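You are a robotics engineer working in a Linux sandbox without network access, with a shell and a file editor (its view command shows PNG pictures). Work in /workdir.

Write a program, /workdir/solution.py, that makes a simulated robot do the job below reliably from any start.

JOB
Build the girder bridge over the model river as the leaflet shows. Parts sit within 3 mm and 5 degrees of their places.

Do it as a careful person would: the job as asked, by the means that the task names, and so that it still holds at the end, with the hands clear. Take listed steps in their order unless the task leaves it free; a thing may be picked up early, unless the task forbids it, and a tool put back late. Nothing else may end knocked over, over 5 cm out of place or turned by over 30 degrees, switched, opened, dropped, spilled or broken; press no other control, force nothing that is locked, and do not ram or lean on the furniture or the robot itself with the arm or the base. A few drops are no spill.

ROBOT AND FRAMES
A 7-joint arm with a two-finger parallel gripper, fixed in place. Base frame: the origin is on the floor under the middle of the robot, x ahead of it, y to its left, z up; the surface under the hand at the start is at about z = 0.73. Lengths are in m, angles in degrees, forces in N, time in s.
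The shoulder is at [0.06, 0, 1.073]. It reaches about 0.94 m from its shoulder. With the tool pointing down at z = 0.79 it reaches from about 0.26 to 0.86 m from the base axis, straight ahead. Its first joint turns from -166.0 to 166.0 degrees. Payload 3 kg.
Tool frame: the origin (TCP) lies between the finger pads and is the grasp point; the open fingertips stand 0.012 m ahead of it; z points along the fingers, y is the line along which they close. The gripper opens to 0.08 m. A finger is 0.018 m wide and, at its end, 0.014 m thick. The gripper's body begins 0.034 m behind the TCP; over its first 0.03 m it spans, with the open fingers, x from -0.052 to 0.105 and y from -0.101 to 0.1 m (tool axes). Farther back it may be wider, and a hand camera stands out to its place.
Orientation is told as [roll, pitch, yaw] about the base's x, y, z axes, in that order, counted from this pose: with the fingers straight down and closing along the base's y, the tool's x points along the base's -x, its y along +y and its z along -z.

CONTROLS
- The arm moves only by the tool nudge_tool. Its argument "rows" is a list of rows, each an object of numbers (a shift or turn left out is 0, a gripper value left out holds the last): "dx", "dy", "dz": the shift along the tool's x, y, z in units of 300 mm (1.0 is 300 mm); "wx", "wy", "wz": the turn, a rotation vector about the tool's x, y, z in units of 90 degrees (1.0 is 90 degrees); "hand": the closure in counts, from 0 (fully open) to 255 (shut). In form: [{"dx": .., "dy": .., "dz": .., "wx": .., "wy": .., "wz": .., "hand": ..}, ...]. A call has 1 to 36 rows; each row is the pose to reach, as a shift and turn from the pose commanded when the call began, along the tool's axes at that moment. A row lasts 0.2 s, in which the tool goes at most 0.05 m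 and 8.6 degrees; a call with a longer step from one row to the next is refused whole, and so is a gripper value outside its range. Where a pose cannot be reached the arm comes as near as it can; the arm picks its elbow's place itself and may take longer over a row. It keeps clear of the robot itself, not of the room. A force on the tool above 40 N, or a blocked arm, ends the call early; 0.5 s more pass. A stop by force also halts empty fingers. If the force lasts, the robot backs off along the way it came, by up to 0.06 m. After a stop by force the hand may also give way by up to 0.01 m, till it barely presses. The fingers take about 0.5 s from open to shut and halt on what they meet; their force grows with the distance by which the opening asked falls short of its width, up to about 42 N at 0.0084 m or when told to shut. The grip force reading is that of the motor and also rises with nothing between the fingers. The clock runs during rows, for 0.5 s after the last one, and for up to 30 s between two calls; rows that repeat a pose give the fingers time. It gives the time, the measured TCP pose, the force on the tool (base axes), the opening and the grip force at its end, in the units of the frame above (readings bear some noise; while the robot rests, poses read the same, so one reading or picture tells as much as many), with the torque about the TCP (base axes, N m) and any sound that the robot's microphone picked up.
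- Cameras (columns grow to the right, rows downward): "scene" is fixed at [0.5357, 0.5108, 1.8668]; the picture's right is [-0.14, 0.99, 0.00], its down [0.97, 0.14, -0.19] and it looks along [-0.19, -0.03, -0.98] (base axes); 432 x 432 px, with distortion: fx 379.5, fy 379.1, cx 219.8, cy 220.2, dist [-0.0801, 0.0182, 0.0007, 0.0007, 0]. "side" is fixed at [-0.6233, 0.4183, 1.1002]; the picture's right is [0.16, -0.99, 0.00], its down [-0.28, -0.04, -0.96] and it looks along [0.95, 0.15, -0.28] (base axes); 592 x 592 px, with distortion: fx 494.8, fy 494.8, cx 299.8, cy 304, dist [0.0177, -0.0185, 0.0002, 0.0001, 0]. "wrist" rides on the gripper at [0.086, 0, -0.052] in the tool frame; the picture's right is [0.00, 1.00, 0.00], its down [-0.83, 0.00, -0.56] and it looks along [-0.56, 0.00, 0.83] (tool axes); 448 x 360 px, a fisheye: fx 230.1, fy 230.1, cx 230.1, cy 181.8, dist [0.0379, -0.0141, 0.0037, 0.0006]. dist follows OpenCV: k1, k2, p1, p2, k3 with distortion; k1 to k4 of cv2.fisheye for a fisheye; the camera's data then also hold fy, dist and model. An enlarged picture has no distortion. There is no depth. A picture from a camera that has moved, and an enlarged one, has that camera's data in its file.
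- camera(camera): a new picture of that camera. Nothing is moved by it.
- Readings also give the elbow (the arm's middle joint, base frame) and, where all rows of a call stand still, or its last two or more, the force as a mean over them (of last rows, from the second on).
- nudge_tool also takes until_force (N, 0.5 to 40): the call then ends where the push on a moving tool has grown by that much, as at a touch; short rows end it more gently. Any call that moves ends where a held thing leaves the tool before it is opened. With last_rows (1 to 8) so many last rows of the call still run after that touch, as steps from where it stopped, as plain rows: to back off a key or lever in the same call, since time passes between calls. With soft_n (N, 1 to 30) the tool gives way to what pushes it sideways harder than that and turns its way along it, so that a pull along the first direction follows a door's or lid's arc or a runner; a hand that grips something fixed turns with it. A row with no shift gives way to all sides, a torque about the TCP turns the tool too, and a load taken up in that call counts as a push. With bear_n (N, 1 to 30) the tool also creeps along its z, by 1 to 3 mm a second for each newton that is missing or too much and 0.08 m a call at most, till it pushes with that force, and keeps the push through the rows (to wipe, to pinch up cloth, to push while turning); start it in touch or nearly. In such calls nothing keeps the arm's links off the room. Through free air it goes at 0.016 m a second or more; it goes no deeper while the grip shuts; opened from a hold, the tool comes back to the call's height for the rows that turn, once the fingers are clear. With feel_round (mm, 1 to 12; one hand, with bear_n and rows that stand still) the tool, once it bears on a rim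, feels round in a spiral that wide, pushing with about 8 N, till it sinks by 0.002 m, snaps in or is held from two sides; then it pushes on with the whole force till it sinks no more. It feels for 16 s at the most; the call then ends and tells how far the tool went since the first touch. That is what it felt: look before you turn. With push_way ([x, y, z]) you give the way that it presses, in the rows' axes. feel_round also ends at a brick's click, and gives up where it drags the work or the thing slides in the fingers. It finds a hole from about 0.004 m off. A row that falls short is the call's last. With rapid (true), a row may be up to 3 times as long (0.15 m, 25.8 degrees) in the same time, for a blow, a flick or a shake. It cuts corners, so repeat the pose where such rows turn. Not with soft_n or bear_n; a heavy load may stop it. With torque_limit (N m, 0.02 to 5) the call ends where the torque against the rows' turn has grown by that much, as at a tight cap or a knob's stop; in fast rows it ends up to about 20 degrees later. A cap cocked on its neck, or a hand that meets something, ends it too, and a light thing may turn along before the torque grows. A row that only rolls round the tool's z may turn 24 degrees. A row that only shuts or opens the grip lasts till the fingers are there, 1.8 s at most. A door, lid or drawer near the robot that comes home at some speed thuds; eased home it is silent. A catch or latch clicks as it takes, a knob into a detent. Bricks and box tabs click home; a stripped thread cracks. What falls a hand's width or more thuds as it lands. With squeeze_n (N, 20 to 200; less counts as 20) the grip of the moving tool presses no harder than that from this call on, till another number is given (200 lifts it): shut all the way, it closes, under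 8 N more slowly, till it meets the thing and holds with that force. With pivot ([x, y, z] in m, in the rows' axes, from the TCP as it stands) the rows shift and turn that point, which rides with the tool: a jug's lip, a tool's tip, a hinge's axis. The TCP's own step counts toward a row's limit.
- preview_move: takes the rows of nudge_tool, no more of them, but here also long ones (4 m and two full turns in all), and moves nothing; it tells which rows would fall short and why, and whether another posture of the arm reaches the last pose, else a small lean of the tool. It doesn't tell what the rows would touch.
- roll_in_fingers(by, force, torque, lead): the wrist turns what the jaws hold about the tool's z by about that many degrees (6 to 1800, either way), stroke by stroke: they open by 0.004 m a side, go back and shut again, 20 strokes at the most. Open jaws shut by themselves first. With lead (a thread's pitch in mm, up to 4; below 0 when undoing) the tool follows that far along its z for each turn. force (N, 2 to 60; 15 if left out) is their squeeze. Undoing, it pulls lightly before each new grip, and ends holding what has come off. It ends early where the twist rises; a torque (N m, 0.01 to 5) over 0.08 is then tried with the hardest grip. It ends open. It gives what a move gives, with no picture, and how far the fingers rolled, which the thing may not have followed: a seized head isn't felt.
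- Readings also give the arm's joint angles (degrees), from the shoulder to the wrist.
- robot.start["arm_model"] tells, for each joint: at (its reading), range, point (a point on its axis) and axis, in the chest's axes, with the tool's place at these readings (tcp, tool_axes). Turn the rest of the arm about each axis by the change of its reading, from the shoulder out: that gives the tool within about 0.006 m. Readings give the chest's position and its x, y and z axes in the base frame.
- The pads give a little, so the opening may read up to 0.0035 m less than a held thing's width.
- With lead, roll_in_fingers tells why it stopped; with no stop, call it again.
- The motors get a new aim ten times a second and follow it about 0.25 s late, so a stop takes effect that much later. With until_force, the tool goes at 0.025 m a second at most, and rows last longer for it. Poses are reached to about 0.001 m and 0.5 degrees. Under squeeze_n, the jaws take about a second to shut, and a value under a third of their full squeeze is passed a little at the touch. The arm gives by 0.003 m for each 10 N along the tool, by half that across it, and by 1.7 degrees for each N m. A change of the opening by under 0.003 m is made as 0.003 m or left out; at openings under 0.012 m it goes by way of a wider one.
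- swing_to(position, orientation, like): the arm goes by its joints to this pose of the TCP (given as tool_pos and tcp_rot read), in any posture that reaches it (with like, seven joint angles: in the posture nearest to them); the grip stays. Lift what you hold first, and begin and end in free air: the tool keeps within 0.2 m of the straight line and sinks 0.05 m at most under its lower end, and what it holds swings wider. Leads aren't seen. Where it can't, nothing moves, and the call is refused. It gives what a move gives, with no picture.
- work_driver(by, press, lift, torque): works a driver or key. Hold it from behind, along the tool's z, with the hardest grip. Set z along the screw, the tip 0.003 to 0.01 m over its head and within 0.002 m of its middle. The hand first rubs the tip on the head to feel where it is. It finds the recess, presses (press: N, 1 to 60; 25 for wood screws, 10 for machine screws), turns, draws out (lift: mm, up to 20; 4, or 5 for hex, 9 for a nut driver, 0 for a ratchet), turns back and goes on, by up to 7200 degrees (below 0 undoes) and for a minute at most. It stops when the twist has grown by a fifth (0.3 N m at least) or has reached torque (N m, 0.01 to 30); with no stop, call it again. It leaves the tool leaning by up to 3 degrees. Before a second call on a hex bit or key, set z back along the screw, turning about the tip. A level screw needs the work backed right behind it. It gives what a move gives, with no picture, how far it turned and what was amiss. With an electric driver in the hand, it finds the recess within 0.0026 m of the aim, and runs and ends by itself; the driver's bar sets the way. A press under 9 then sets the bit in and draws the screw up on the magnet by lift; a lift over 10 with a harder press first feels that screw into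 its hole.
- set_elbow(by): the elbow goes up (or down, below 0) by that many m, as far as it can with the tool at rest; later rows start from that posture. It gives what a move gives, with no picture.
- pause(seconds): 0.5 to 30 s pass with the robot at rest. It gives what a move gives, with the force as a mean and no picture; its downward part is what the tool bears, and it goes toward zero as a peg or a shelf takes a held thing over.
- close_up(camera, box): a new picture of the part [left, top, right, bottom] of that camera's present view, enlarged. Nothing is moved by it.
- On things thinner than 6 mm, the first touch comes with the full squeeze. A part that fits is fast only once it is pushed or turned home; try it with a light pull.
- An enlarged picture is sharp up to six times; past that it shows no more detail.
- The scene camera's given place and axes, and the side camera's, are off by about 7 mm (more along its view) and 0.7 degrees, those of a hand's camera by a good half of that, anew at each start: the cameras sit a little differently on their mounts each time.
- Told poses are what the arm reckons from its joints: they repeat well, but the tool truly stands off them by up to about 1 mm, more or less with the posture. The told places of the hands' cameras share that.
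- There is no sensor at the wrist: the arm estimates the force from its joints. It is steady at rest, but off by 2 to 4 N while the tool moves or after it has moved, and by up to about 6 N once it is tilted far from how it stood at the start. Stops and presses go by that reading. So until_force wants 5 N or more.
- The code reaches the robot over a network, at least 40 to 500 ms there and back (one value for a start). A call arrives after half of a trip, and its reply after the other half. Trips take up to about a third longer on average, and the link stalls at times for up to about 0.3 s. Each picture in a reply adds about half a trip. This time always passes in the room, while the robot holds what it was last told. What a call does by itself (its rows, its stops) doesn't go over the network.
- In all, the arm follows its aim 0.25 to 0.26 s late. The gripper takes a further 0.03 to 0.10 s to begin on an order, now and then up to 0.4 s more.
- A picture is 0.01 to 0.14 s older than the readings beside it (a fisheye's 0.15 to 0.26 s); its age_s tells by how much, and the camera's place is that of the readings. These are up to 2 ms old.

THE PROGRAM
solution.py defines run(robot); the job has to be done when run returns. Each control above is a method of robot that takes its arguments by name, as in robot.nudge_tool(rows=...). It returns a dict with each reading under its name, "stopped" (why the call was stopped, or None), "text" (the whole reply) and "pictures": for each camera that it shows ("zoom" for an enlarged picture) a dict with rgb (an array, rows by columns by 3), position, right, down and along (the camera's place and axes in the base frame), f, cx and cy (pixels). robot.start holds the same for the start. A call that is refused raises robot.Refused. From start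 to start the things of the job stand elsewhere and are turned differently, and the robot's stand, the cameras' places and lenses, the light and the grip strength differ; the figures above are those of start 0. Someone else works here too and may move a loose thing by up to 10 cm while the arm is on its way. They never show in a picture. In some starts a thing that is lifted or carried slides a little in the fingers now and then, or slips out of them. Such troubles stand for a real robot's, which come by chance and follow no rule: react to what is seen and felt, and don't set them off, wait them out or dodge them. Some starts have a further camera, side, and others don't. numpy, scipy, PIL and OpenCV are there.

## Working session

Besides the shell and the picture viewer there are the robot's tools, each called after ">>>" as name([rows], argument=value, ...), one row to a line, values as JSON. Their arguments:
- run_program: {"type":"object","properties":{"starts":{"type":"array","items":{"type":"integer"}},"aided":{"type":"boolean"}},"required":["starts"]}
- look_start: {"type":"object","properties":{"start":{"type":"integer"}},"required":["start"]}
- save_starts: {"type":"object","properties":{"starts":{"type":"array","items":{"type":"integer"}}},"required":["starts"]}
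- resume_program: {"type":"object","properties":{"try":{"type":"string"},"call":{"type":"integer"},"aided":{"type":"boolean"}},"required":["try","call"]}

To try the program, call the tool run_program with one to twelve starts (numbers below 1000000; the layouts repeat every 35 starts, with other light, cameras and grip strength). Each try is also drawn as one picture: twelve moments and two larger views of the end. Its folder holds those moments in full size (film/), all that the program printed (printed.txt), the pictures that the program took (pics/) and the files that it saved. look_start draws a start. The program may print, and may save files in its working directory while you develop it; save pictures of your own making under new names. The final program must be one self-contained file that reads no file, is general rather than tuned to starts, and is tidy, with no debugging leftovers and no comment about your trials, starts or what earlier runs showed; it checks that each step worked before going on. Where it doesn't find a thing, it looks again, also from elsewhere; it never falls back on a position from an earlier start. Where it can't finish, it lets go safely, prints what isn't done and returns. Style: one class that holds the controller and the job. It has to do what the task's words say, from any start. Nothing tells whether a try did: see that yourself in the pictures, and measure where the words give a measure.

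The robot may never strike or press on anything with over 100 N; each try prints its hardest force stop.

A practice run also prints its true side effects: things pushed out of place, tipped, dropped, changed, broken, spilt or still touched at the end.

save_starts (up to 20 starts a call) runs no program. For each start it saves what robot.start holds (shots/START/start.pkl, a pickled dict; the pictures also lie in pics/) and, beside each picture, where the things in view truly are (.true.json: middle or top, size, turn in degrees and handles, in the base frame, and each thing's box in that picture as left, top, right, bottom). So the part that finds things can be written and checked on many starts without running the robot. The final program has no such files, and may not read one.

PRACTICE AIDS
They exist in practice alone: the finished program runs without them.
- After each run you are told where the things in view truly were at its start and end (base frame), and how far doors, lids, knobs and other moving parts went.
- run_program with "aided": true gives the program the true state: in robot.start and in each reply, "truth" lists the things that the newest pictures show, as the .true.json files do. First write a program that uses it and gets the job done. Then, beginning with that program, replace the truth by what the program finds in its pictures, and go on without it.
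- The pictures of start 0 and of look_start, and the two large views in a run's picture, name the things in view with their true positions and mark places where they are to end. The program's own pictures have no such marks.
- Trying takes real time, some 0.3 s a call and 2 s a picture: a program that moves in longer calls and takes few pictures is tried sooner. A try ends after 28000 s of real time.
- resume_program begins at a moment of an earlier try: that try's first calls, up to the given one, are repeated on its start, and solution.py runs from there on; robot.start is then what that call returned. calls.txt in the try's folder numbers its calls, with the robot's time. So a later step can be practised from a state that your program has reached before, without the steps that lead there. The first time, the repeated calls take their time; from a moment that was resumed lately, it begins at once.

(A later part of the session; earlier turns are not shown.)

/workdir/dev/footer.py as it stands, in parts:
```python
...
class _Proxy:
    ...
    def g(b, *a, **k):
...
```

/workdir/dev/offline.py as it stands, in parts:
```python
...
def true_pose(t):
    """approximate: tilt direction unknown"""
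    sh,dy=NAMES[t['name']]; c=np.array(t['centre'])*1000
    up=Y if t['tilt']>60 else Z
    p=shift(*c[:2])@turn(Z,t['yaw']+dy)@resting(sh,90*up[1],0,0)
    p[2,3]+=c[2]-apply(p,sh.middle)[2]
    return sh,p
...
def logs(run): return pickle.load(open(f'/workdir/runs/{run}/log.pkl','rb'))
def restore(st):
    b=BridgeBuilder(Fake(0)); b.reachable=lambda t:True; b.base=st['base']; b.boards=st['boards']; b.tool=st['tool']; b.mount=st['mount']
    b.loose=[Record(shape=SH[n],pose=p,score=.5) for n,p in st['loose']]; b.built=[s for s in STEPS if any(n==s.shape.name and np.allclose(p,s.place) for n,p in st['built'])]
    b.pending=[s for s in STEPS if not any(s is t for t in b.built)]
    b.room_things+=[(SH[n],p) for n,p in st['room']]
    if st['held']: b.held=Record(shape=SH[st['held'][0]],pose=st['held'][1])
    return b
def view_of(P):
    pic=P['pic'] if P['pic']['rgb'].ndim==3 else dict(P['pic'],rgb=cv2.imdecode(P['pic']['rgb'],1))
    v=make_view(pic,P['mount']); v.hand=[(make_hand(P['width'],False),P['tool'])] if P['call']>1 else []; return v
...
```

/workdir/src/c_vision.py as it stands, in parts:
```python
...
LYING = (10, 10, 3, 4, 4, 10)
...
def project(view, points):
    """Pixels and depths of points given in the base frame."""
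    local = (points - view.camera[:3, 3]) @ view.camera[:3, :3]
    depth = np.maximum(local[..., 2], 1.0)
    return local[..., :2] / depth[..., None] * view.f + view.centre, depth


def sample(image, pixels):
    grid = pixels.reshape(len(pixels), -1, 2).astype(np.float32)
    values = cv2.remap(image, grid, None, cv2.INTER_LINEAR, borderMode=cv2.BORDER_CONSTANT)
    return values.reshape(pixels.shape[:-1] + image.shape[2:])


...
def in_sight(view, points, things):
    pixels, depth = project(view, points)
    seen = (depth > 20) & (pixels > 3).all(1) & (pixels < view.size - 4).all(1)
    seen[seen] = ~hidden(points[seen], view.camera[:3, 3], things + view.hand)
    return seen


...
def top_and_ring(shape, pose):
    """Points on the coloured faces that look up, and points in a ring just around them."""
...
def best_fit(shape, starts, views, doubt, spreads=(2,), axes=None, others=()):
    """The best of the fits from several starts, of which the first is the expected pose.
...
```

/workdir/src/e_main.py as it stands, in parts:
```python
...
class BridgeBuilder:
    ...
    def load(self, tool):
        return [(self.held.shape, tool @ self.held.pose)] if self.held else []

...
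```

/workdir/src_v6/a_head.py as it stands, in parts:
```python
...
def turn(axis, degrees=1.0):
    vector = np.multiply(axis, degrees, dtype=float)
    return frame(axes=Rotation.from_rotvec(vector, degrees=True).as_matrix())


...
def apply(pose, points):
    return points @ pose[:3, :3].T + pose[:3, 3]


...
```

View /workdir/tmp/a.png

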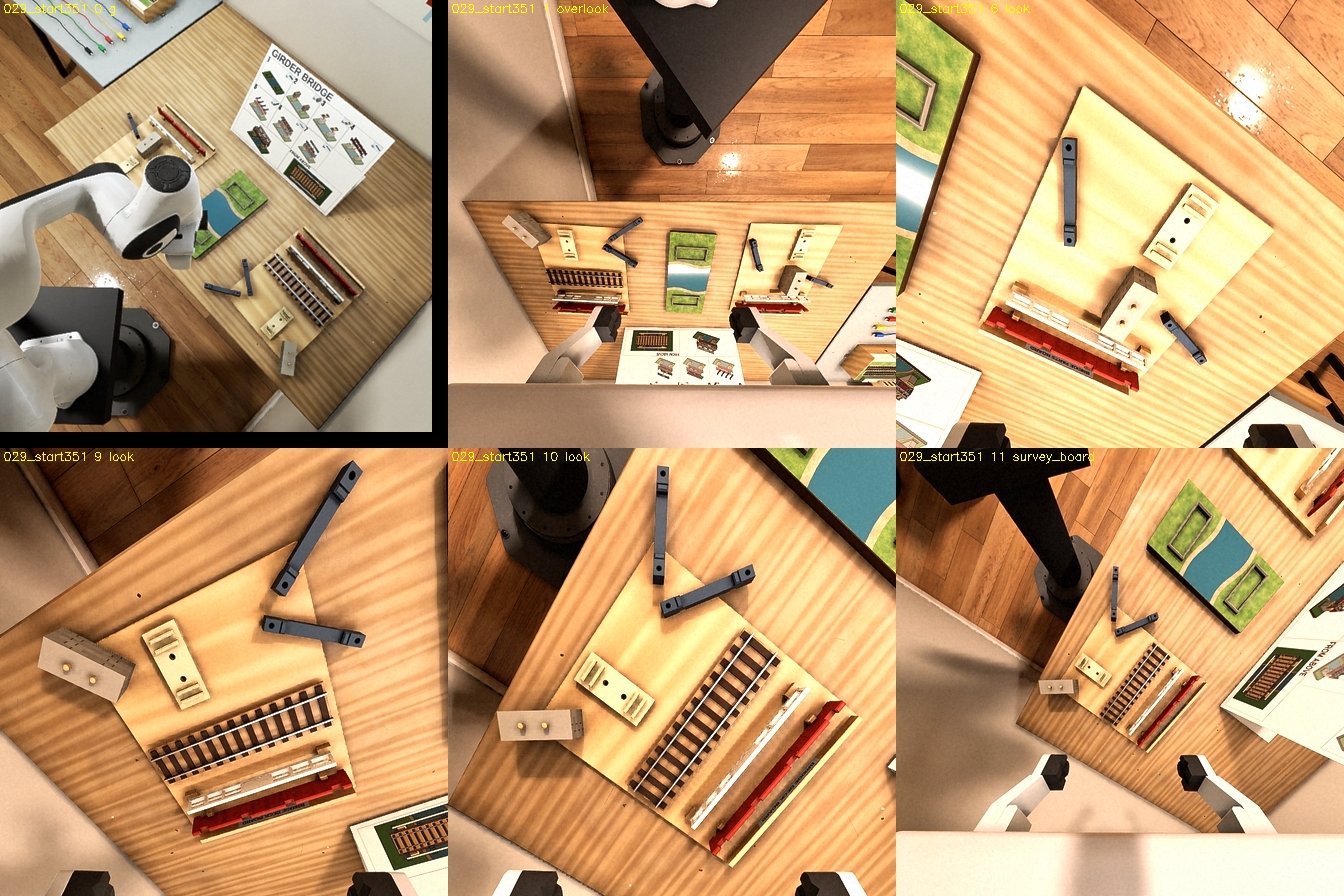

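```bash
cd /workdir && ls runs/*/log.pkl | wc -l; du -sh runs; df -h /workdir | tail -1; free -m; nproc
cat > dev/tints.py <<'E'
import sys,glob; sys.path.insert(0,'/workdir/dev')
from offline import *
np.set_printoptions(precision=2,suppress=True,linewidth=200)
for f in sorted(glob.glob('/workdir/runs/02[5-9]*/log.pkl'))+sorted(glob.glob('/workdir/runs/01[5-9]*/log.pkl')):
    run=f.split('/')[-2]
    try: P,_=logs(run)
    except Exception: continue
    w=[i for i,p in enumerate(P) if p['where']=='survey_board']
    if len(w)!=2 or not P[w[0]]['truth'] or 'state' not in P[w[1]]: continue
    b=restore(P[w[1]]['state']); out=[]
    for i in (w[0]-1,w[1]-1):
        v=view_of(P[i]); rgb=cv2.imdecode(P[i]['pic']['rgb'],1) if P[i]['pic']['rgb'].ndim<3 else P[i]['pic']['rgb']
        raw=np.log(cv2.GaussianBlur(rgb.astype('f4'),(0,0),.7)+8); med=(np.dstack([raw[...,0]-raw[...,1],raw[...,2]-raw[...,1],raw[...,1]])-v.tints)[0,0]
        for t in P[i]['truth']:
            if t['name']=='pier cap' and t['tilt']<5:
                sh,p=true_pose(t); r=best_fit(sh,[p],[v],LYING)
                if r.count<100: continue
                top,ring=top_and_ring(sh,r.pose); top=top[in_sight(v,top,[(sh,r.pose)])]
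                out.append(f"w{med} c{np.median(sample(v.tints,project(v,top)[0]),axis=0)} m{r.match:.2f} c{r.colour:.2f}")
    print(run[-3:],' | '.join(out[:2]),flush=True)
E
python dev/tints.py
```

```text
90
5.9G	runs
/dev/vda        252G  7.6G   74G  10% /
               total        used        free      shared  buff/cache   available
Mem:            3984         352        3214          13         653        3632
Swap:              0           0           0
2
243 w[ 0.15 -0.35  5.13] c[-0.12  0.14  0.33] m0.56 c0.90 | w[ 0.19 -0.39  4.87] c[-0.14  0.1   0.39] m0.67 c0.81
250 w[ 0.19 -0.34  5.14] c[-0.13  0.12  0.32] m0.54 c0.94 | w[ 0.24 -0.4   4.81] c[-0.15  0.1   0.45] m0.58 c0.88
262 w[ 0.18 -0.34  5.17] c[-0.11  0.12  0.28] m0.56 c0.86 | w[ 0.23 -0.39  4.87] c[-0.14  0.1   0.35] m0.62 c0.87
275 w[ 0.17 -0.31  5.16] c[-0.14  0.12  0.33] m0.59 c0.79 | w[ 0.22 -0.35  4.92] c[-0.15  0.1   0.46] m0.70 c0.83
280 w[ 0.16 -0.35  5.08] c[-0.15  0.14  0.37] m0.59 c0.88 | w[ 0.21 -0.4   4.76] c[-0.17  0.12  0.47] m0.66 c0.90
283 
289 w[ 0.23 -0.37  4.77] c[-0.15  0.1   0.38] m0.60 c0.88
301 w[ 0.21 -0.41  5.07] c[-0.15  0.15  0.35] m0.64 c0.67 | w[ 0.26 -0.45  4.7 ] c[-0.15  0.07  0.46] m0.68 c0.74
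304 w[ 0.21 -0.39  5.22] c[-0.19  0.17  0.32] m0.64 c0.90 | w[ 0.27 -0.45  4.81] c[-0.16  0.13  0.53] m0.69 c0.90
307 w[ 0.2  -0.42  5.1 ] c[-0.13  0.17  0.34] m0.63 c0.64 | w[ 0.25 -0.46  4.89] c[-0.16  0.13  0.45] m0.67 c0.92
311 w[ 0.17 -0.28  5.11] c[-0.12  0.13  0.29] m0.63 c0.90 | w[ 0.22 -0.33  4.88] c[-0.15  0.11  0.45] m0.66 c0.87
314 w[ 0.22 -0.41  5.19] c[-0.18  0.17  0.34] m0.55 c0.59 | w[ 0.24 -0.44  4.98] c[-0.14  0.15  0.39] m0.49 c0.84
283 
301 w[ 0.21 -0.41  5.07] c[-0.15  0.15  0.35] m0.63 c0.67 | w[ 0.26 -0.45  4.71] c[-0.15  0.07  0.45] m0.67 c0.73
322 w[ 0.17 -0.38  4.96] c[-0.13  0.13  0.4 ] m0.69 c0.92 | w[ 0.22 -0.45  4.55] c[-0.16  0.1   0.55] m0.74 c0.84
326 w[ 0.19 -0.32  5.22] c[-0.18  0.17  0.33] m0.56 c0.74 | w[ 0.25 -0.37  4.87] c[-0.15  0.11  0.45] m0.64 c0.88
330 w[ 0.16 -0.32  5.09] c[-0.11  0.12  0.3 ] m0.67 c0.89 | w[ 0.21 -0.37  4.92] c[-0.13  0.09  0.41] m0.66 c0.86
333 w[ 0.16 -0.29  4.98] c[-0.13  0.14  0.38] m0.61 c0.79 | w[ 0.19 -0.33  4.78] c[-0.14  0.11  0.41] m0.67 c0.89
342 w[ 0.22 -0.4   5.22] c[-0.19  0.14  0.31] m0.62 c0.59 | w[ 0.27 -0.44  5.03] c[-0.18  0.12  0.42] m0.66 c0.81
349 w[ 0.16 -0.34  5.17] c[-0.11  0.14  0.31] m0.64 c0.83 | w[ 0.19 -0.38  5.01] c[-0.13  0.14  0.38] m0.60 c0.83
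351 w[ 0.23 -0.4   5.33] c[-0.22  0.14  0.23] m0.61 c0.48 | w[ 0.31 -0.44  5.18] c[-0.27  0.1   0.34] m0.69 c0.15
354 w[ 0.17 -0.33  5.14] c[-0.14  0.13  0.39] m0.53 c0.79 | w[ 0.23 -0.38  4.8 ] c[-0.16  0.11  0.5 ] m0.68 c0.82
355 w[ 0.11 -0.33  5.15] c[-0.1   0.14  0.26] m0.62 c0.93 | w[ 0.16 -0.39  4.96] c[-0.14  0.12  0.46] m0.67 c0.89
356 w[ 0.21 -0.41  4.91] c[-0.14  0.16  0.38] m0.60 c0.89 | w[ 0.25 -0.45  4.58] c[-0.15  0.1   0.53] m0.72 c0.76
358 w[ 0.21 -0.41  5.  ] c[-0.13  0.15  0.3 ] m0.65 c0.75 | w[ 0.27 -0.46  4.74] c[-0.17  0.13  0.5 ] m0.62 c0.94
360 w[ 0.18 -0.35  5.09] c[-0.13  0.16  0.31] m0.61 c0.85 | w[ 0.22 -0.39  4.9 ] c[-0.12  0.06  0.23] m0.64 c0.69
362 w[ 0.16 -0.34  5.1 ] c[-0.11  0.14  0.26] m0.51 c0.88 | w[ 0.22 -0.4   4.78] c[-0.15  0.12  0.42] m0.62 c0.89
364 w[ 0.29 -0.45  4.76] c[-0.16  0.1   0.48] m0.67 c0.80
367 w[ 0.19 -0.33  5.05] c[-0.14  0.13  0.38] m0.67 c0.78 | w[ 0.22 -0.36  4.82] c[-0.14  0.09  0.4 ] m0.67 c0.81
108 
109 w[ 0.24 -0.43  4.98] c[-0.15  0.14  0.41] m0.49 c0.79 | w[ 0.27 -0.46  4.71] c[-0.15  0.09  0.52] m0.64 c0.81
112 w[ 0.19 -0.38  5.26] c[-0.17  0.15  0.28] m0.66 c0.86 | w[ 0.24 -0.44  4.92] c[-0.15  0.13  0.5 ] m0.69 c0.94
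114 w[ 0.18 -0.37  5.  ] c[-0.13  0.11  0.34] m0.63 c0.86
116 w[ 0.2  -0.41  5.19] c[-0.16  0.18  0.33] m0.62 c0.82 | w[ 0.26 -0.45  4.85] c[-0.15  0.11  0.48] m0.69 c0.81
119 w[ 0.24 -0.42  4.79] c[-0.15  0.1   0.49] m0.68 c0.83
109 w[ 0.24 -0.43  4.98] c[-0.15  0.14  0.42] m0.49 c0.79 | w[ 0.27 -0.46  4.71] c[-0.15  0.09  0.51] m0.63 c0.80
116 w[ 0.2  -0.41  5.19] c[-0.15  0.19  0.31] m0.62 c0.82 | w[ 0.26 -0.45  4.86] c[-0.15  0.11  0.48] m0.69 c0.80
119 w[ 0.24 -0.42  4.79] c[-0.15  0.11  0.49] m0.67 c0.82
124 w[ 0.23 -0.39  5.05] c[-0.13  0.14  0.32] m0.63 c0.87 | w[ 0.27 -0.43  4.95] c[-0.14  0.08  0.34] m0.73 c0.76
126 w[ 0.14 -0.33  5.25] c[-0.13  0.15  0.29] m0.60 c0.70 | w[ 0.19 -0.39  4.89] c[-0.13  0.11  0.38] m0.63 c0.81
131 w[ 0.16 -0.39  5.09] c[-0.11  0.15  0.27] m0.65 c0.85 | w[ 0.21 -0.44  4.74] c[-0.14  0.11  0.44] m0.68 c0.82
132 w[ 0.21 -0.36  5.06] c[-0.13  0.13  0.34] m0.63 c0.77 | w[ 0.26 -0.41  4.76] c[-0.16  0.11  0.45] m0.68 c0.91
136 w[ 0.15 -0.31  5.19] c[-0.1   0.13  0.25] m0.65 c0.87 | w[ 0.2  -0.37  4.97] c[-0.13  0.11  0.42] m0.67 c0.85
140 w[ 0.15 -0.3   5.06] c[-0.13  0.18  0.42] m0.60 c0.82 | w[ 0.17 -0.32  4.94] c[-0.14  0.14  0.47] m0.68 c0.92
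143 
```

```bash
cd /workdir && cat > tmp/w.py <<'E'
import sys; sys.path.insert(0,'/workdir/dev')
from offline import *
P,_=logs('029_start351'); v=view_of(P[11]); b=restore(P[11]['state'])
t=v.tints; grey=((t[...,0]<-.06)&(t[...,1]>.12))
rgb=cv2.imdecode(P[11]['pic']['rgb'],1)[...,::-1].copy()
a=rgb.copy(); a[grey]=(255,0,0)
board=b.boards[1]; side=np.sign(board[:3, 0] @ (board[:3, 3] - b.base[:3, 3]))
for d in (200,250,300,350):
    for y in range(-250,151,20):
        p=project(v,apply(board,np.array([[side*d,y,0.]])))[0][0]; cv2.circle(a,(int(p[0]),int(p[1])),1,(0,255,0),-1)
cv2.imwrite('tmp/a.png',np.hstack([a,np.clip(128+t[...,0]*400,0,255).astype('u1')[...,None].repeat(3,2),np.clip(128+t[...,1]*300,0,255).astype('u1')[...,None].repeat(3,2)]))
E
python tmp/w.py; grep -c "fixed wall" runs/0{1,2}*/log.txt | awk -F'[:_/]' '{n=substr($3,6)%35; a[n]=a[n] $5} END{for(i=0;i<35;i++) printf "%d:%s ",i,a[i]}'
```

```text
0:111111 1:11110 2:110 3:011111 4:10111 5:1111 6:11 7:1011 8:11 9:10111 10:111 11:10001 12:1111 13:00 14:011001 15:1 16:0 17:11 18:1 19:111 20:1 21:1111111 22: 23: 24:1 25:1 26:1 27:111111 28: 29: 30:1 31:1111 32: 33:1 34:11111 
```

View /workdir/tmp/a.png

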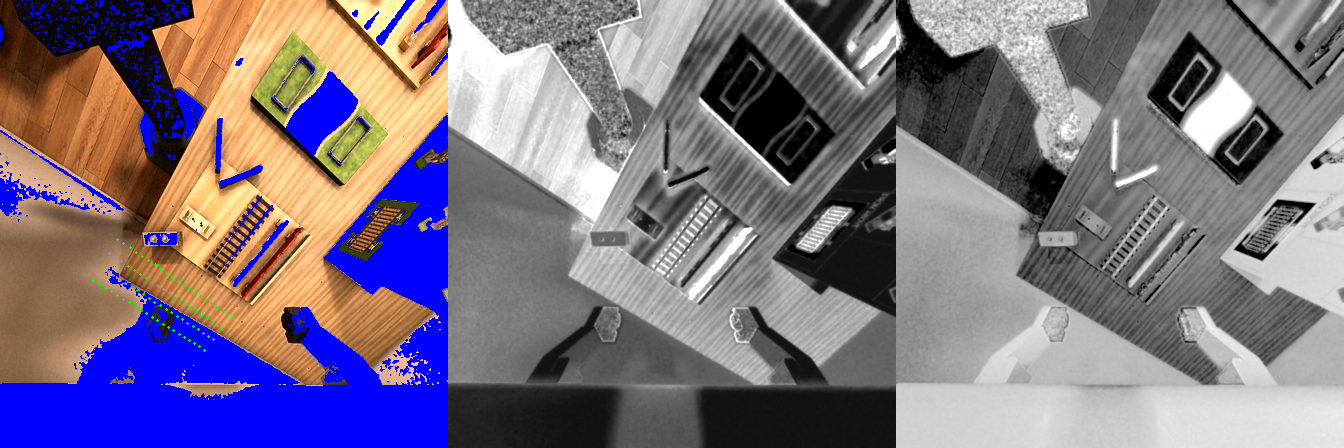

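```bash
cd /workdir && ls -d runs/0{1,2}* | awk -F'start' '{n=$2%35; if(n==13||n==16||n==11||n==14) print $0,n}'; python - <<'E'
import cv2,numpy as np,glob
ims=[cv2.resize(cv2.imread(glob.glob(f'shots/{i}/pics/*scene.png')[0]),(448,448)) for i in (13,16,11,14,22,23)]
cv2.imwrite('tmp/a.png',np.vstack([np.hstack(ims[:3]),np.hstack(ims[3:])]))
E
```

```text
runs/013_start11 11
runs/013_start13 13
runs/014_start81 11
runs/014_start84 14
runs/015_start116 11
runs/015_start119 14
runs/016_start116 11
runs/016_start119 14
runs/022_start189 14
runs/023_start189 14
runs/028_start326 11
runs/029_start363 13
runs/029_start364 14
runs/029_start366 16
```

View /workdir/tmp/a.png

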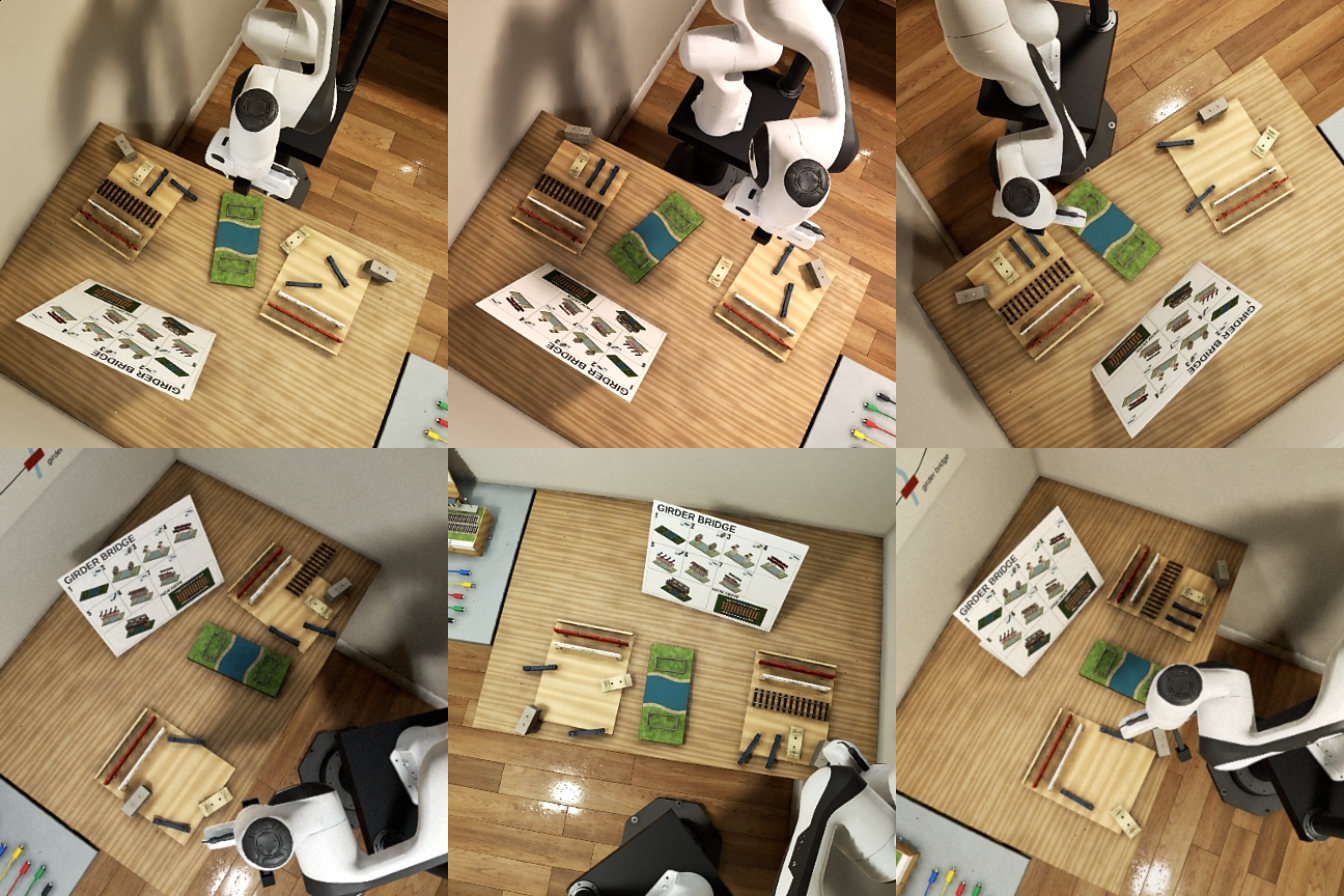

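```bash
cd /workdir && cp -r src src_v7 && cat > dev/walls.py <<'E'
import sys,glob; sys.path.insert(0,'/workdir/dev')
from offline import *
def fw(view, board, side):
    distances, along = np.arange(130, 600, 2.0), np.arange(-250, 151, 20.0)
    points = np.stack(np.broadcast_arrays(along[None] * -side, distances[:, None], 0.0), axis=2).reshape(-1, 3)
    best=(0,0,0,0)
    for angle in range(-20, 21):
        axes = board @ turn(Z, angle - 90 * side)
        spots = apply(axes, points)
        seen = in_sight(view, spots, []).reshape(len(distances), -1)
        blue = sample(view.tints, project(view, spots)[0][None])[0,:,1].reshape(seen.shape)
        grey = (blue>0.1)&seen
        for k in range(5, len(distances) - 40):
            beyond = grey[k:k + 40].sum() / (seen[k:k + 40].sum() + 30)
            step = (grey[k:k + 4].sum() - grey[k - 4:k].sum()) / (seen[k:k + 4].sum() + 5)
            if beyond > 0.8 and step > best[0]:
                best=(step,beyond,angle,distances[k]-1, np.percentile(blue[k+2:k+40][seen[k+2:k+40]],10),np.percentile(blue[k-20:k-2][seen[k-20:k-2]],80) if k>20 else 0)
    return best
rows=[]
for f in sorted(glob.glob('/workdir/runs/0[12]*/log.pkl')):
    run=f.split('/')[-2]
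    try: P,_=logs(run)
    except Exception: continue
    w=[i for i,p in enumerate(P) if p['where']=='survey_board']
    if len(w)!=2 or 'state' not in P[w[1]]: continue
    b=restore(P[w[1]]['state']); out=[]
    for k,i in enumerate(w):
        board=b.boards[k]; out.append(np.round(fw(view_of(P[i]),board,np.sign(board[:3, 0] @ (board[:3, 3] - b.base[:3, 3]))),2).tolist())
    rows.append((int(run.split('start')[1])%35,run,out))
for r in sorted(rows): print(r[0],r[1][9:],*r[2])
E
python dev/walls.py
```

```text
0 140 [0, 0, 0, 0] [0.78, 0.96, -1.0, 299.0, 0.27, 0.02]
0 140 [0, 0, 0, 0] [0.78, 0.96, -1.0, 299.0, 0.27, 0.02]
0 175 [0, 0, 0, 0] [0.75, 0.96, -1.0, 299.0, 0.24, -0.01]
0 175 [0, 0, 0, 0] [0.78, 0.96, -1.0, 299.0, 0.24, -0.01]
0 280 [0, 0, 0, 0] [0.71, 0.96, -1.0, 301.0, 0.26, -0.02]
1 211 [0.18, 0.84, -17.0, 159.0, 0.1, 0.0] [0.81, 0.96, 4.0, 275.0, 0.21, -0.03]
1 351 [0.04, 0.81, -19.0, 517.0, 0.12, 0.41] [0.8, 0.95, 3.0, 279.0, 0.13, -0.08]
2 72 [0.16, 0.91, -15.0, 497.0, 0.28, 0.36] [0.86, 0.95, -6.0, 327.0, 0.22, -0.02]
3 108 [0.05, 0.84, -19.0, 507.0, 0.14, 0.43] [0.72, 0.95, 0.0, 289.0, 0.17, -0.05]
3 143 [0.06, 0.89, -18.0, 513.0, 0.32, 0.41] [0.7, 0.96, 1.0, 287.0, 0.2, -0.02]
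3 143 [0.06, 0.91, -20.0, 517.0, 0.37, 0.41] [0.73, 0.95, 0.0, 287.0, 0.2, -0.01]
3 283 [0.06, 0.85, -16.0, 515.0, 0.29, 0.4] [0.7, 0.96, 1.0, 287.0, 0.2, -0.01]
3 283 [0.05, 0.84, -16.0, 517.0, 0.28, 0.4] [0.73, 0.96, 0.0, 289.0, 0.2, -0.0]
4 109 [0, 0, 0, 0] [0.7, 0.96, 4.0, 277.0, 0.13, -0.06]
4 109 [0, 0, 0, 0] [0.7, 0.95, 5.0, 275.0, 0.13, -0.07]
4 354 [0, 0, 0, 0] [0.68, 0.95, 5.0, 273.0, 0.21, 0.0]
5 215 [0.14, 0.8, -12.0, 401.0, -0.14, 0.35] [0.75, 0.96, 0.0, 309.0, 0.25, 0.0]
5 250 [0.13, 0.8, -10.0, 387.0, -0.14, 0.36] [0.73, 0.96, 0.0, 309.0, 0.25, 0.01]
5 355 [0.16, 0.8, -14.0, 153.0, 0.09, 0.0] [0.77, 0.96, 0.0, 309.0, 0.26, 0.01]
6 356 [0.08, 0.85, -20.0, 495.0, 0.12, 0.42] [0.75, 0.96, 0.0, 291.0, 0.22, -0.05]
7 112 [0.13, 0.9, -18.0, 485.0, 0.22, 0.35] [0.79, 0.97, -2.0, 279.0, 0.23, -0.01]
7 322 [0.15, 0.9, -20.0, 491.0, 0.23, 0.38] [0.79, 0.97, -2.0, 279.0, 0.24, -0.0]
8 78 [0.16, 0.87, -17.0, 163.0, 0.1, 0.0] [0.8, 0.96, -12.0, 327.0, 0.19, -0.05]
8 358 [0.18, 0.8, -17.0, 163.0, 0.08, 0.0] [0.76, 0.97, -12.0, 327.0, 0.19, -0.07]
9 114 [0.1, 0.93, -20.0, 147.0, 0.12, 0.0] [0.88, 0.95, 1.0, 309.0, 0.23, -0.03]
9 219 [0, 0, 0, 0] [0.86, 0.96, 2.0, 309.0, 0.21, -0.06]
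9 289 [0.06, 0.84, -19.0, 511.0, 0.19, 0.37] [0.86, 0.96, 1.0, 309.0, 0.25, -0.02]
10 80 [0.16, 0.8, -7.0, 175.0, 0.09, 0.16] [0.71, 0.95, -7.0, 291.0, 0.16, -0.04]
10 360 [0.16, 0.87, -8.0, 153.0, 0.1, 0.0] [0.68, 0.95, -8.0, 291.0, 0.19, -0.02]
11 116 [0.16, 0.81, -3.0, 171.0, 0.09, 0.16] [0.68, 0.95, -5.0, 293.0, 0.13, -0.08]
11 116 [0.13, 0.81, -14.0, 141.0, 0.09, 0.0] [0.67, 0.95, -5.0, 293.0, 0.13, -0.08]
11 326 [0.13, 0.81, -13.0, 171.0, 0.08, 0.17] [0.67, 0.95, -5.0, 291.0, 0.2, 0.0]
12 82 [0.18, 0.8, -16.0, 151.0, 0.09, 0.0] [0.78, 0.95, -7.0, 317.0, 0.21, -0.01]
12 222 [0, 0, 0, 0] [0.74, 0.95, -7.0, 317.0, 0.2, -0.01]
12 362 [0.16, 0.85, -6.0, 219.0, 0.09, 0.14] [0.78, 0.96, -7.0, 317.0, 0.2, -0.01]
14 119 [0, 0, 0, 0] [0.77, 0.96, 8.0, 281.0, 0.18, -0.04]
14 119 [0, 0, 0, 0] [0.74, 0.96, 8.0, 281.0, 0.19, -0.04]
14 189 [0, 0, 0, 0] [0.71, 0.95, 8.0, 281.0, 0.14, -0.07]
14 189 [0, 0, 0, 0] [0.71, 0.95, 8.0, 281.0, 0.14, -0.06]
14 364 [0, 0, 0, 0] [0.74, 0.96, 8.0, 281.0, 0.16, -0.05]
15 330 [0, 0, 0, 0] [0.75, 0.96, 0.0, 305.0, 0.26, 0.02]
17 262 [0, 0, 0, 0] [0.73, 0.95, -3.0, 295.0, 0.25, -0.05]
17 367 [0.07, 0.8, -18.0, 499.0, -0.12, 0.37] [0.83, 0.95, -3.0, 295.0, 0.27, -0.03]
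18 333 [0, 0, 0, 0] [0.69, 0.95, -8.0, 299.0, 0.25, -0.01]
19 124 [0, 0, 0, 0] [0.85, 0.97, -15.0, 215.0, 0.16, -0.07]
19 194 [0, 0, 0, 0] [0.84, 0.96, -15.0, 215.0, 0.16, -0.09]
19 194 [0, 0, 0, 0] [0.85, 0.97, -15.0, 215.0, 0.16, -0.09]
20 230 [0, 0, 0, 0] [0.76, 0.96, -6.0, 299.0, 0.24, -0.01]
21 91 [0, 0, 0, 0] [0.79, 0.96, -3.0, 287.0, 0.19, -0.07]
21 126 [0, 0, 0, 0] [0.81, 0.96, -3.0, 285.0, 0.26, -0.0]
21 126 [0, 0, 0, 0] [0.82, 0.96, -3.0, 285.0, 0.26, -0.0]
21 196 [0, 0, 0, 0] [0.8, 0.96, -3.0, 285.0, 0.27, -0.0]
21 196 [0, 0, 0, 0] [0.82, 0.96, -3.0, 285.0, 0.27, -0.0]
21 301 [0, 0, 0, 0] [0.8, 0.96, -3.0, 287.0, 0.2, -0.07]
21 301 [0, 0, 0, 0] [0.8, 0.96, -3.0, 287.0, 0.2, -0.07]
24 304 [0.04, 0.8, -19.0, 511.0, 0.06, 0.4] [0.8, 0.97, -2.0, 263.0, 0.23, -0.02]
25 235 [0.07, 0.82, -19.0, 193.0, 0.09, 0.14] [0.81, 0.96, 2.0, 279.0, 0.2, -0.01]
26 131 [0.05, 0.81, -19.0, 513.0, 0.23, 0.42] [0.72, 0.95, 10.0, 295.0, 0.15, -0.06]
27 132 [0, 0, 0, 0] [0.7, 0.96, 4.0, 317.0, 0.24, -0.0]
27 167 [0, 0, 0, 0] [0.72, 0.96, 3.0, 317.0, 0.26, 0.23]
27 202 [0, 0, 0, 0] [0.65, 0.97, 3.0, 317.0, 0.27, 0.24]
27 202 [0, 0, 0, 0] [0.68, 0.96, 4.0, 315.0, 0.27, 0.09]
27 307 [0, 0, 0, 0] [0.71, 0.96, 3.0, 319.0, 0.21, 0.19]
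27 342 [0, 0, 0, 0] [0.72, 0.96, 3.0, 319.0, 0.18, 0.14]
30 275 [0.06, 0.82, -20.0, 509.0, -0.03, 0.37] [0.75, 0.96, -1.0, 337.0, 0.22, -0.0]
31 101 [0.16, 0.86, -18.0, 145.0, 0.1, 0.0] [0.72, 0.96, 2.0, 277.0, 0.21, 0.03]
31 136 [0.15, 0.88, -18.0, 139.0, 0.1, 0.0] [0.68, 0.95, 3.0, 275.0, 0.21, -0.0]
31 136 [0.24, 0.87, -18.0, 141.0, 0.1, 0.0] [0.67, 0.95, 3.0, 275.0, 0.21, -0.0]
31 311 [0.13, 0.81, -4.0, 183.0, 0.08, 0.17] [0.68, 0.95, 2.0, 275.0, 0.2, 0.02]
33 243 [0.13, 0.84, -19.0, 505.0, 0.14, 0.4] [0.79, 0.96, 6.0, 275.0, 0.18, -0.04]
34 174 [0, 0, 0, 0] [0.79, 0.96, 0.0, 283.0, 0.25, -0.03]
34 209 [0.08, 0.82, -20.0, 501.0, -0.1, 0.36] [0.86, 0.95, 0.0, 281.0, 0.24, -0.03]
34 209 [0.1, 0.8, -17.0, 477.0, -0.13, 0.36] [0.88, 0.95, 0.0, 281.0, 0.24, -0.03]
34 314 [0.14, 0.8, -15.0, 505.0, -0.09, 0.37] [0.86, 0.95, -1.0, 283.0, 0.22, -0.06]
34 349 [0.18, 0.83, -14.0, 493.0, 0.01, 0.34] [0.84, 0.95, -1.0, 283.0, 0.2, -0.05]
```

>>> save_starts(starts=[1000,1001,1002,1003,1004,1005,1006,1007,1008,1009,1010,1011,1012,1013,1014,1015,1016,1017,1018,351])

```text
shots/1000: start.pkl, pics/000_scene.true.json, pics/000_wrist.true.json, pics/000_side.true.json
shots/1001: start.pkl, pics/000_scene.true.json, pics/000_wrist.true.json, pics/000_side.true.json
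shots/1002: start.pkl, pics/000_scene.true.json, pics/000_wrist.true.json, pics/000_side.true.json
shots/1003: start.pkl, pics/000_scene.true.json, pics/000_wrist.true.json, pics/000_side.true.json
shots/1004: start.pkl, pics/000_scene.true.json, pics/000_wrist.true.json, pics/000_side.true.json
shots/1005: start.pkl, pics/000_scene.true.json, pics/000_wrist.true.json, pics/000_side.true.json
shots/1006: start.pkl, pics/000_scene.true.json, pics/000_wrist.true.json, pics/000_side.true.json
shots/1007: start.pkl, pics/000_scene.true.json, pics/000_wrist.true.json, pics/000_side.true.json
shots/1008: start.pkl, pics/000_scene.true.json, pics/000_wrist.true.json, pics/000_side.true.json
shots/1009: start.pkl, pics/000_scene.true.json, pics/000_wrist.true.json, pics/000_side.true.json
shots/1010: start.pkl, pics/000_scene.true.json, pics/000_wrist.true.json, pics/000_side.true.json
shots/1011: start.pkl, pics/000_scene.true.json, pics/000_wrist.true.json, pics/000_side.true.json
shots/1012: start.pkl, pics/000_scene.true.json, pics/000_wrist.true.json, pics/000_side.true.json
shots/1013: start.pkl, pics/000_scene.true.json, pics/000_wrist.true.json, pics/000_side.true.json
shots/1014: start.pkl, pics/000_scene.true.json, pics/000_wrist.true.json, pics/000_side.true.json
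shots/1015: start.pkl, pics/000_scene.true.json, pics/000_wrist.true.json, pics/000_side.true.json
shots/1016: start.pkl, pics/000_scene.true.json, pics/000_wrist.true.json, pics/000_side.true.json
shots/1017: start.pkl, pics/000_scene.true.json, pics/000_wrist.true.json, pics/000_side.true.json
shots/1018: start.pkl, pics/000_scene.true.json, pics/000_wrist.true.json, pics/000_side.true.json
shots/351: start.pkl, pics/000_scene.true.json, pics/000_wrist.true.json, pics/000_side.true.json
```

>>> save_starts(starts=[1020,1021,1022,1023,1024,1025,1026,1027,1028,1029,1030,1031,1032,1033,1034,1035,1036,1037,1038,1039])

```text
shots/1020: start.pkl, pics/000_scene.true.json, pics/000_wrist.true.json, pics/000_side.true.json
shots/1021: start.pkl, pics/000_scene.true.json, pics/000_wrist.true.json, pics/000_side.true.json
shots/1022: start.pkl, pics/000_scene.true.json, pics/000_wrist.true.json, pics/000_side.true.json
shots/1023: start.pkl, pics/000_scene.true.json, pics/000_wrist.true.json, pics/000_side.true.json
shots/1024: start.pkl, pics/000_scene.true.json, pics/000_wrist.true.json, pics/000_side.true.json
shots/1025: start.pkl, pics/000_scene.true.json, pics/000_wrist.true.json, pics/000_side.true.json
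shots/1026: start.pkl, pics/000_scene.true.json, pics/000_wrist.true.json, pics/000_side.true.json
shots/1027: start.pkl, pics/000_scene.true.json, pics/000_wrist.true.json, pics/000_side.true.json
shots/1028: start.pkl, pics/000_scene.true.json, pics/000_wrist.true.json, pics/000_side.true.json
shots/1029: start.pkl, pics/000_scene.true.json, pics/000_wrist.true.json, pics/000_side.true.json
shots/1030: start.pkl, pics/000_scene.true.json, pics/000_wrist.true.json, pics/000_side.true.json
shots/1031: start.pkl, pics/000_scene.true.json, pics/000_wrist.true.json, pics/000_side.true.json
shots/1032: start.pkl, pics/000_scene.true.json, pics/000_wrist.true.json, pics/000_side.true.json
shots/1033: start.pkl, pics/000_scene.true.json, pics/000_wrist.true.json, pics/000_side.true.json
shots/1034: start.pkl, pics/000_scene.true.json, pics/000_wrist.true.json, pics/000_side.true.json
shots/1035: start.pkl, pics/000_scene.true.json, pics/000_wrist.true.json, pics/000_side.true.json
shots/1036: start.pkl, pics/000_scene.true.json, pics/000_wrist.true.json, pics/000_side.true.json
shots/1037: start.pkl, pics/000_scene.true.json, pics/000_wrist.true.json, pics/000_side.true.json
shots/1038: start.pkl, pics/000_scene.true.json, pics/000_wrist.true.json, pics/000_side.true.json
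shots/1039: start.pkl, pics/000_scene.true.json, pics/000_wrist.true.json, pics/000_side.true.json
```

>>> save_starts(starts=[1040,1041,1042,1043,1044,1045,1046,1047,1048,1049,1050,1051,1052,1053,1054,1055,1056,1057,1058,1059])

```text
shots/1040: start.pkl, pics/000_scene.true.json, pics/000_wrist.true.json, pics/000_side.true.json
shots/1041: start.pkl, pics/000_scene.true.json, pics/000_wrist.true.json, pics/000_side.true.json
shots/1042: start.pkl, pics/000_scene.true.json, pics/000_wrist.true.json, pics/000_side.true.json
shots/1043: start.pkl, pics/000_scene.true.json, pics/000_wrist.true.json, pics/000_side.true.json
shots/1044: start.pkl, pics/000_scene.true.json, pics/000_wrist.true.json, pics/000_side.true.json
shots/1045: start.pkl, pics/000_scene.true.json, pics/000_wrist.true.json, pics/000_side.true.json
shots/1046: start.pkl, pics/000_scene.true.json, pics/000_wrist.true.json, pics/000_side.true.json
shots/1047: start.pkl, pics/000_scene.true.json, pics/000_wrist.true.json, pics/000_side.true.json
shots/1048: start.pkl, pics/000_scene.true.json, pics/000_wrist.true.json, pics/000_side.true.json
shots/1049: start.pkl, pics/000_scene.true.json, pics/000_wrist.true.json, pics/000_side.true.json
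shots/1050: start.pkl, pics/000_scene.true.json, pics/000_wrist.true.json, pics/000_side.true.json
shots/1051: start.pkl, pics/000_scene.true.json, pics/000_wrist.true.json, pics/000_side.true.json
shots/1052: start.pkl, pics/000_scene.true.json, pics/000_wrist.true.json, pics/000_side.true.json
shots/1053: start.pkl, pics/000_scene.true.json, pics/000_wrist.true.json, pics/000_side.true.json
shots/1054: start.pkl, pics/000_scene.true.json, pics/000_wrist.true.json, pics/000_side.true.json
shots/1055: start.pkl, pics/000_scene.true.json, pics/000_wrist.true.json, pics/000_side.true.json
shots/1056: start.pkl, pics/000_scene.true.json, pics/000_wrist.true.json, pics/000_side.true.json
shots/1057: start.pkl, pics/000_scene.true.json, pics/000_wrist.true.json, pics/000_side.true.json
shots/1058: start.pkl, pics/000_scene.true.json, pics/000_wrist.true.json, pics/000_side.true.json
shots/1059: start.pkl, pics/000_scene.true.json, pics/000_wrist.true.json, pics/000_side.true.json
```

>>> save_starts(starts=[1060,1061,1062,1063,1064,1065,1066,1067,1068,1069,1070,1071,1072,1073,1074,1075,1076,1077,1078,1079])

```text
shots/1060: start.pkl, pics/000_scene.true.json, pics/000_wrist.true.json, pics/000_side.true.json
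shots/1061: start.pkl, pics/000_scene.true.json, pics/000_wrist.true.json, pics/000_side.true.json
shots/1062: start.pkl, pics/000_scene.true.json, pics/000_wrist.true.json, pics/000_side.true.json
shots/1063: start.pkl, pics/000_scene.true.json, pics/000_wrist.true.json, pics/000_side.true.json
shots/1064: start.pkl, pics/000_scene.true.json, pics/000_wrist.true.json, pics/000_side.true.json
shots/1065: start.pkl, pics/000_scene.true.json, pics/000_wrist.true.json, pics/000_side.true.json
shots/1066: start.pkl, pics/000_scene.true.json, pics/000_wrist.true.json, pics/000_side.true.json
shots/1067: start.pkl, pics/000_scene.true.json, pics/000_wrist.true.json, pics/000_side.true.json
shots/1068: start.pkl, pics/000_scene.true.json, pics/000_wrist.true.json, pics/000_side.true.json
shots/1069: start.pkl, pics/000_scene.true.json, pics/000_wrist.true.json, pics/000_side.true.json
shots/1070: start.pkl, pics/000_scene.true.json, pics/000_wrist.true.json, pics/000_side.true.json
shots/1071: start.pkl, pics/000_scene.true.json, pics/000_wrist.true.json, pics/000_side.true.json
shots/1072: start.pkl, pics/000_scene.true.json, pics/000_wrist.true.json, pics/000_side.true.json
shots/1073: start.pkl, pics/000_scene.true.json, pics/000_wrist.true.json, pics/000_side.true.json
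shots/1074: start.pkl, pics/000_scene.true.json, pics/000_wrist.true.json, pics/000_side.true.json
shots/1075: start.pkl, pics/000_scene.true.json, pics/000_wrist.true.json, pics/000_side.true.json
shots/1076: start.pkl, pics/000_scene.true.json, pics/000_wrist.true.json, pics/000_side.true.json
shots/1077: start.pkl, pics/000_scene.true.json, pics/000_wrist.true.json, pics/000_side.true.json
shots/1078: start.pkl, pics/000_scene.true.json, pics/000_wrist.true.json, pics/000_side.true.json
shots/1079: start.pkl, pics/000_scene.true.json, pics/000_wrist.true.json, pics/000_side.true.json
```

```bash
cd /workdir && cat > dev/light.py <<'E'
import glob,pickle,numpy as np,cv2,sys
rows=[]
for d in glob.glob('/workdir/shots/*'):
    s=pickle.load(open(d+'/start.pkl','rb')); out=[int(d.split('/')[-1])]
    for cam in ('wrist','scene'):
        rgb=s['pictures'][cam]['rgb']; r,g,b=np.log(cv2.GaussianBlur(rgb.astype('f4'),(0,0),.7)+8).transpose(2,0,1)
        m=(r-g>.05)&(r-g<.5)&(b-g<-.22)&(g>4.3)
        out+=[np.median((r-g)[m]),np.median((b-g)[m]),np.median(g[m]),(rgb[...,0]>253).mean(),cv2.Laplacian(rgb[...,1].astype('f4'),-1).__abs__().mean()]
    rows.append(out)
R=np.array(rows); np.set_printoptions(precision=2,suppress=True,linewidth=200)
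print(len(R)); print(np.percentile(R[:,1:],[0,5,50,95,100],axis=0))
for k,n in enumerate('rg bg g clip sharp'.split()*2):
    o=R[np.argsort(R[:,k+1])]; print(n,[(int(r[0]),round(float(r[k+1]),2)) for r in [*o[:4],*o[-5:]]])
print(R[R[:,0]==351])
E
python dev/light.py
```

```text
115
[[ 0.14 -0.46  4.65  0.    5.14  0.14 -0.49  4.73  0.    8.9 ]
 [ 0.16 -0.43  4.76  0.    6.07  0.16 -0.44  4.84  0.   10.95]
 [ 0.2  -0.38  4.98  0.    9.7   0.21 -0.37  4.98  0.01 15.19]
 [ 0.25 -0.31  5.17  0.1  15.57  0.26 -0.32  5.12  0.09 21.14]
 [ 0.28 -0.29  5.22  0.25 18.58  0.29 -0.3   5.22  0.29 22.56]]
rg [(1053, 0.14), (1050, 0.14), (15, 0.15), (1034, 0.15), (1000, 0.25), (351, 0.25), (1038, 0.26), (1006, 0.26), (29, 0.28)]
bg [(13, -0.46), (1017, -0.44), (1011, -0.44), (1015, -0.44), (6, -0.31), (15, -0.3), (9, -0.3), (1008, -0.3), (1053, -0.29)]
g [(1068, 4.65), (1029, 4.7), (1043, 4.71), (7, 4.71), (1025, 5.19), (1067, 5.2), (15, 5.21), (1051, 5.21), (1007, 5.22)]
clip [(1039, 0.0), (33, 0.0), (23, 0.0), (1050, 0.0), (9, 0.12), (29, 0.12), (1046, 0.13), (1025, 0.16), (351, 0.25)]
sharp [(24, 5.14), (1039, 5.22), (1014, 5.34), (14, 5.74), (351, 15.73), (1007, 16.32), (12, 16.7), (1047, 17.04), (1077, 18.58)]
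rg [(1048, 0.14), (31, 0.15), (1045, 0.15), (8, 0.15), (1046, 0.27), (33, 0.27), (1079, 0.27), (1040, 0.27), (16, 0.29)]
bg [(1040, -0.49), (32, -0.47), (1015, -0.46), (1068, -0.45), (1008, -0.31), (26, -0.31), (9, -0.3), (1045, -0.3), (1053, -0.3)]
g [(1037, 4.73), (1036, 4.76), (1046, 4.79), (1040, 4.8), (1014, 5.13), (1023, 5.13), (12, 5.14), (1029, 5.2), (1018, 5.22)]
clip [(1030, 0.0), (1046, 0.0), (8, 0.0), (1057, 0.0), (1018, 0.15), (32, 0.17), (1014, 0.18), (12, 0.28), (1029, 0.29)]
sharp [(1057, 8.9), (1042, 9.66), (1036, 9.97), (1004, 10.26), (26, 21.3), (1049, 21.4), (1038, 21.55), (1016, 21.89), (1062, 22.56)]
[[351.     0.25  -0.39   5.13   0.25  15.73   0.19  -0.35   4.98   0.    13.49]]
```

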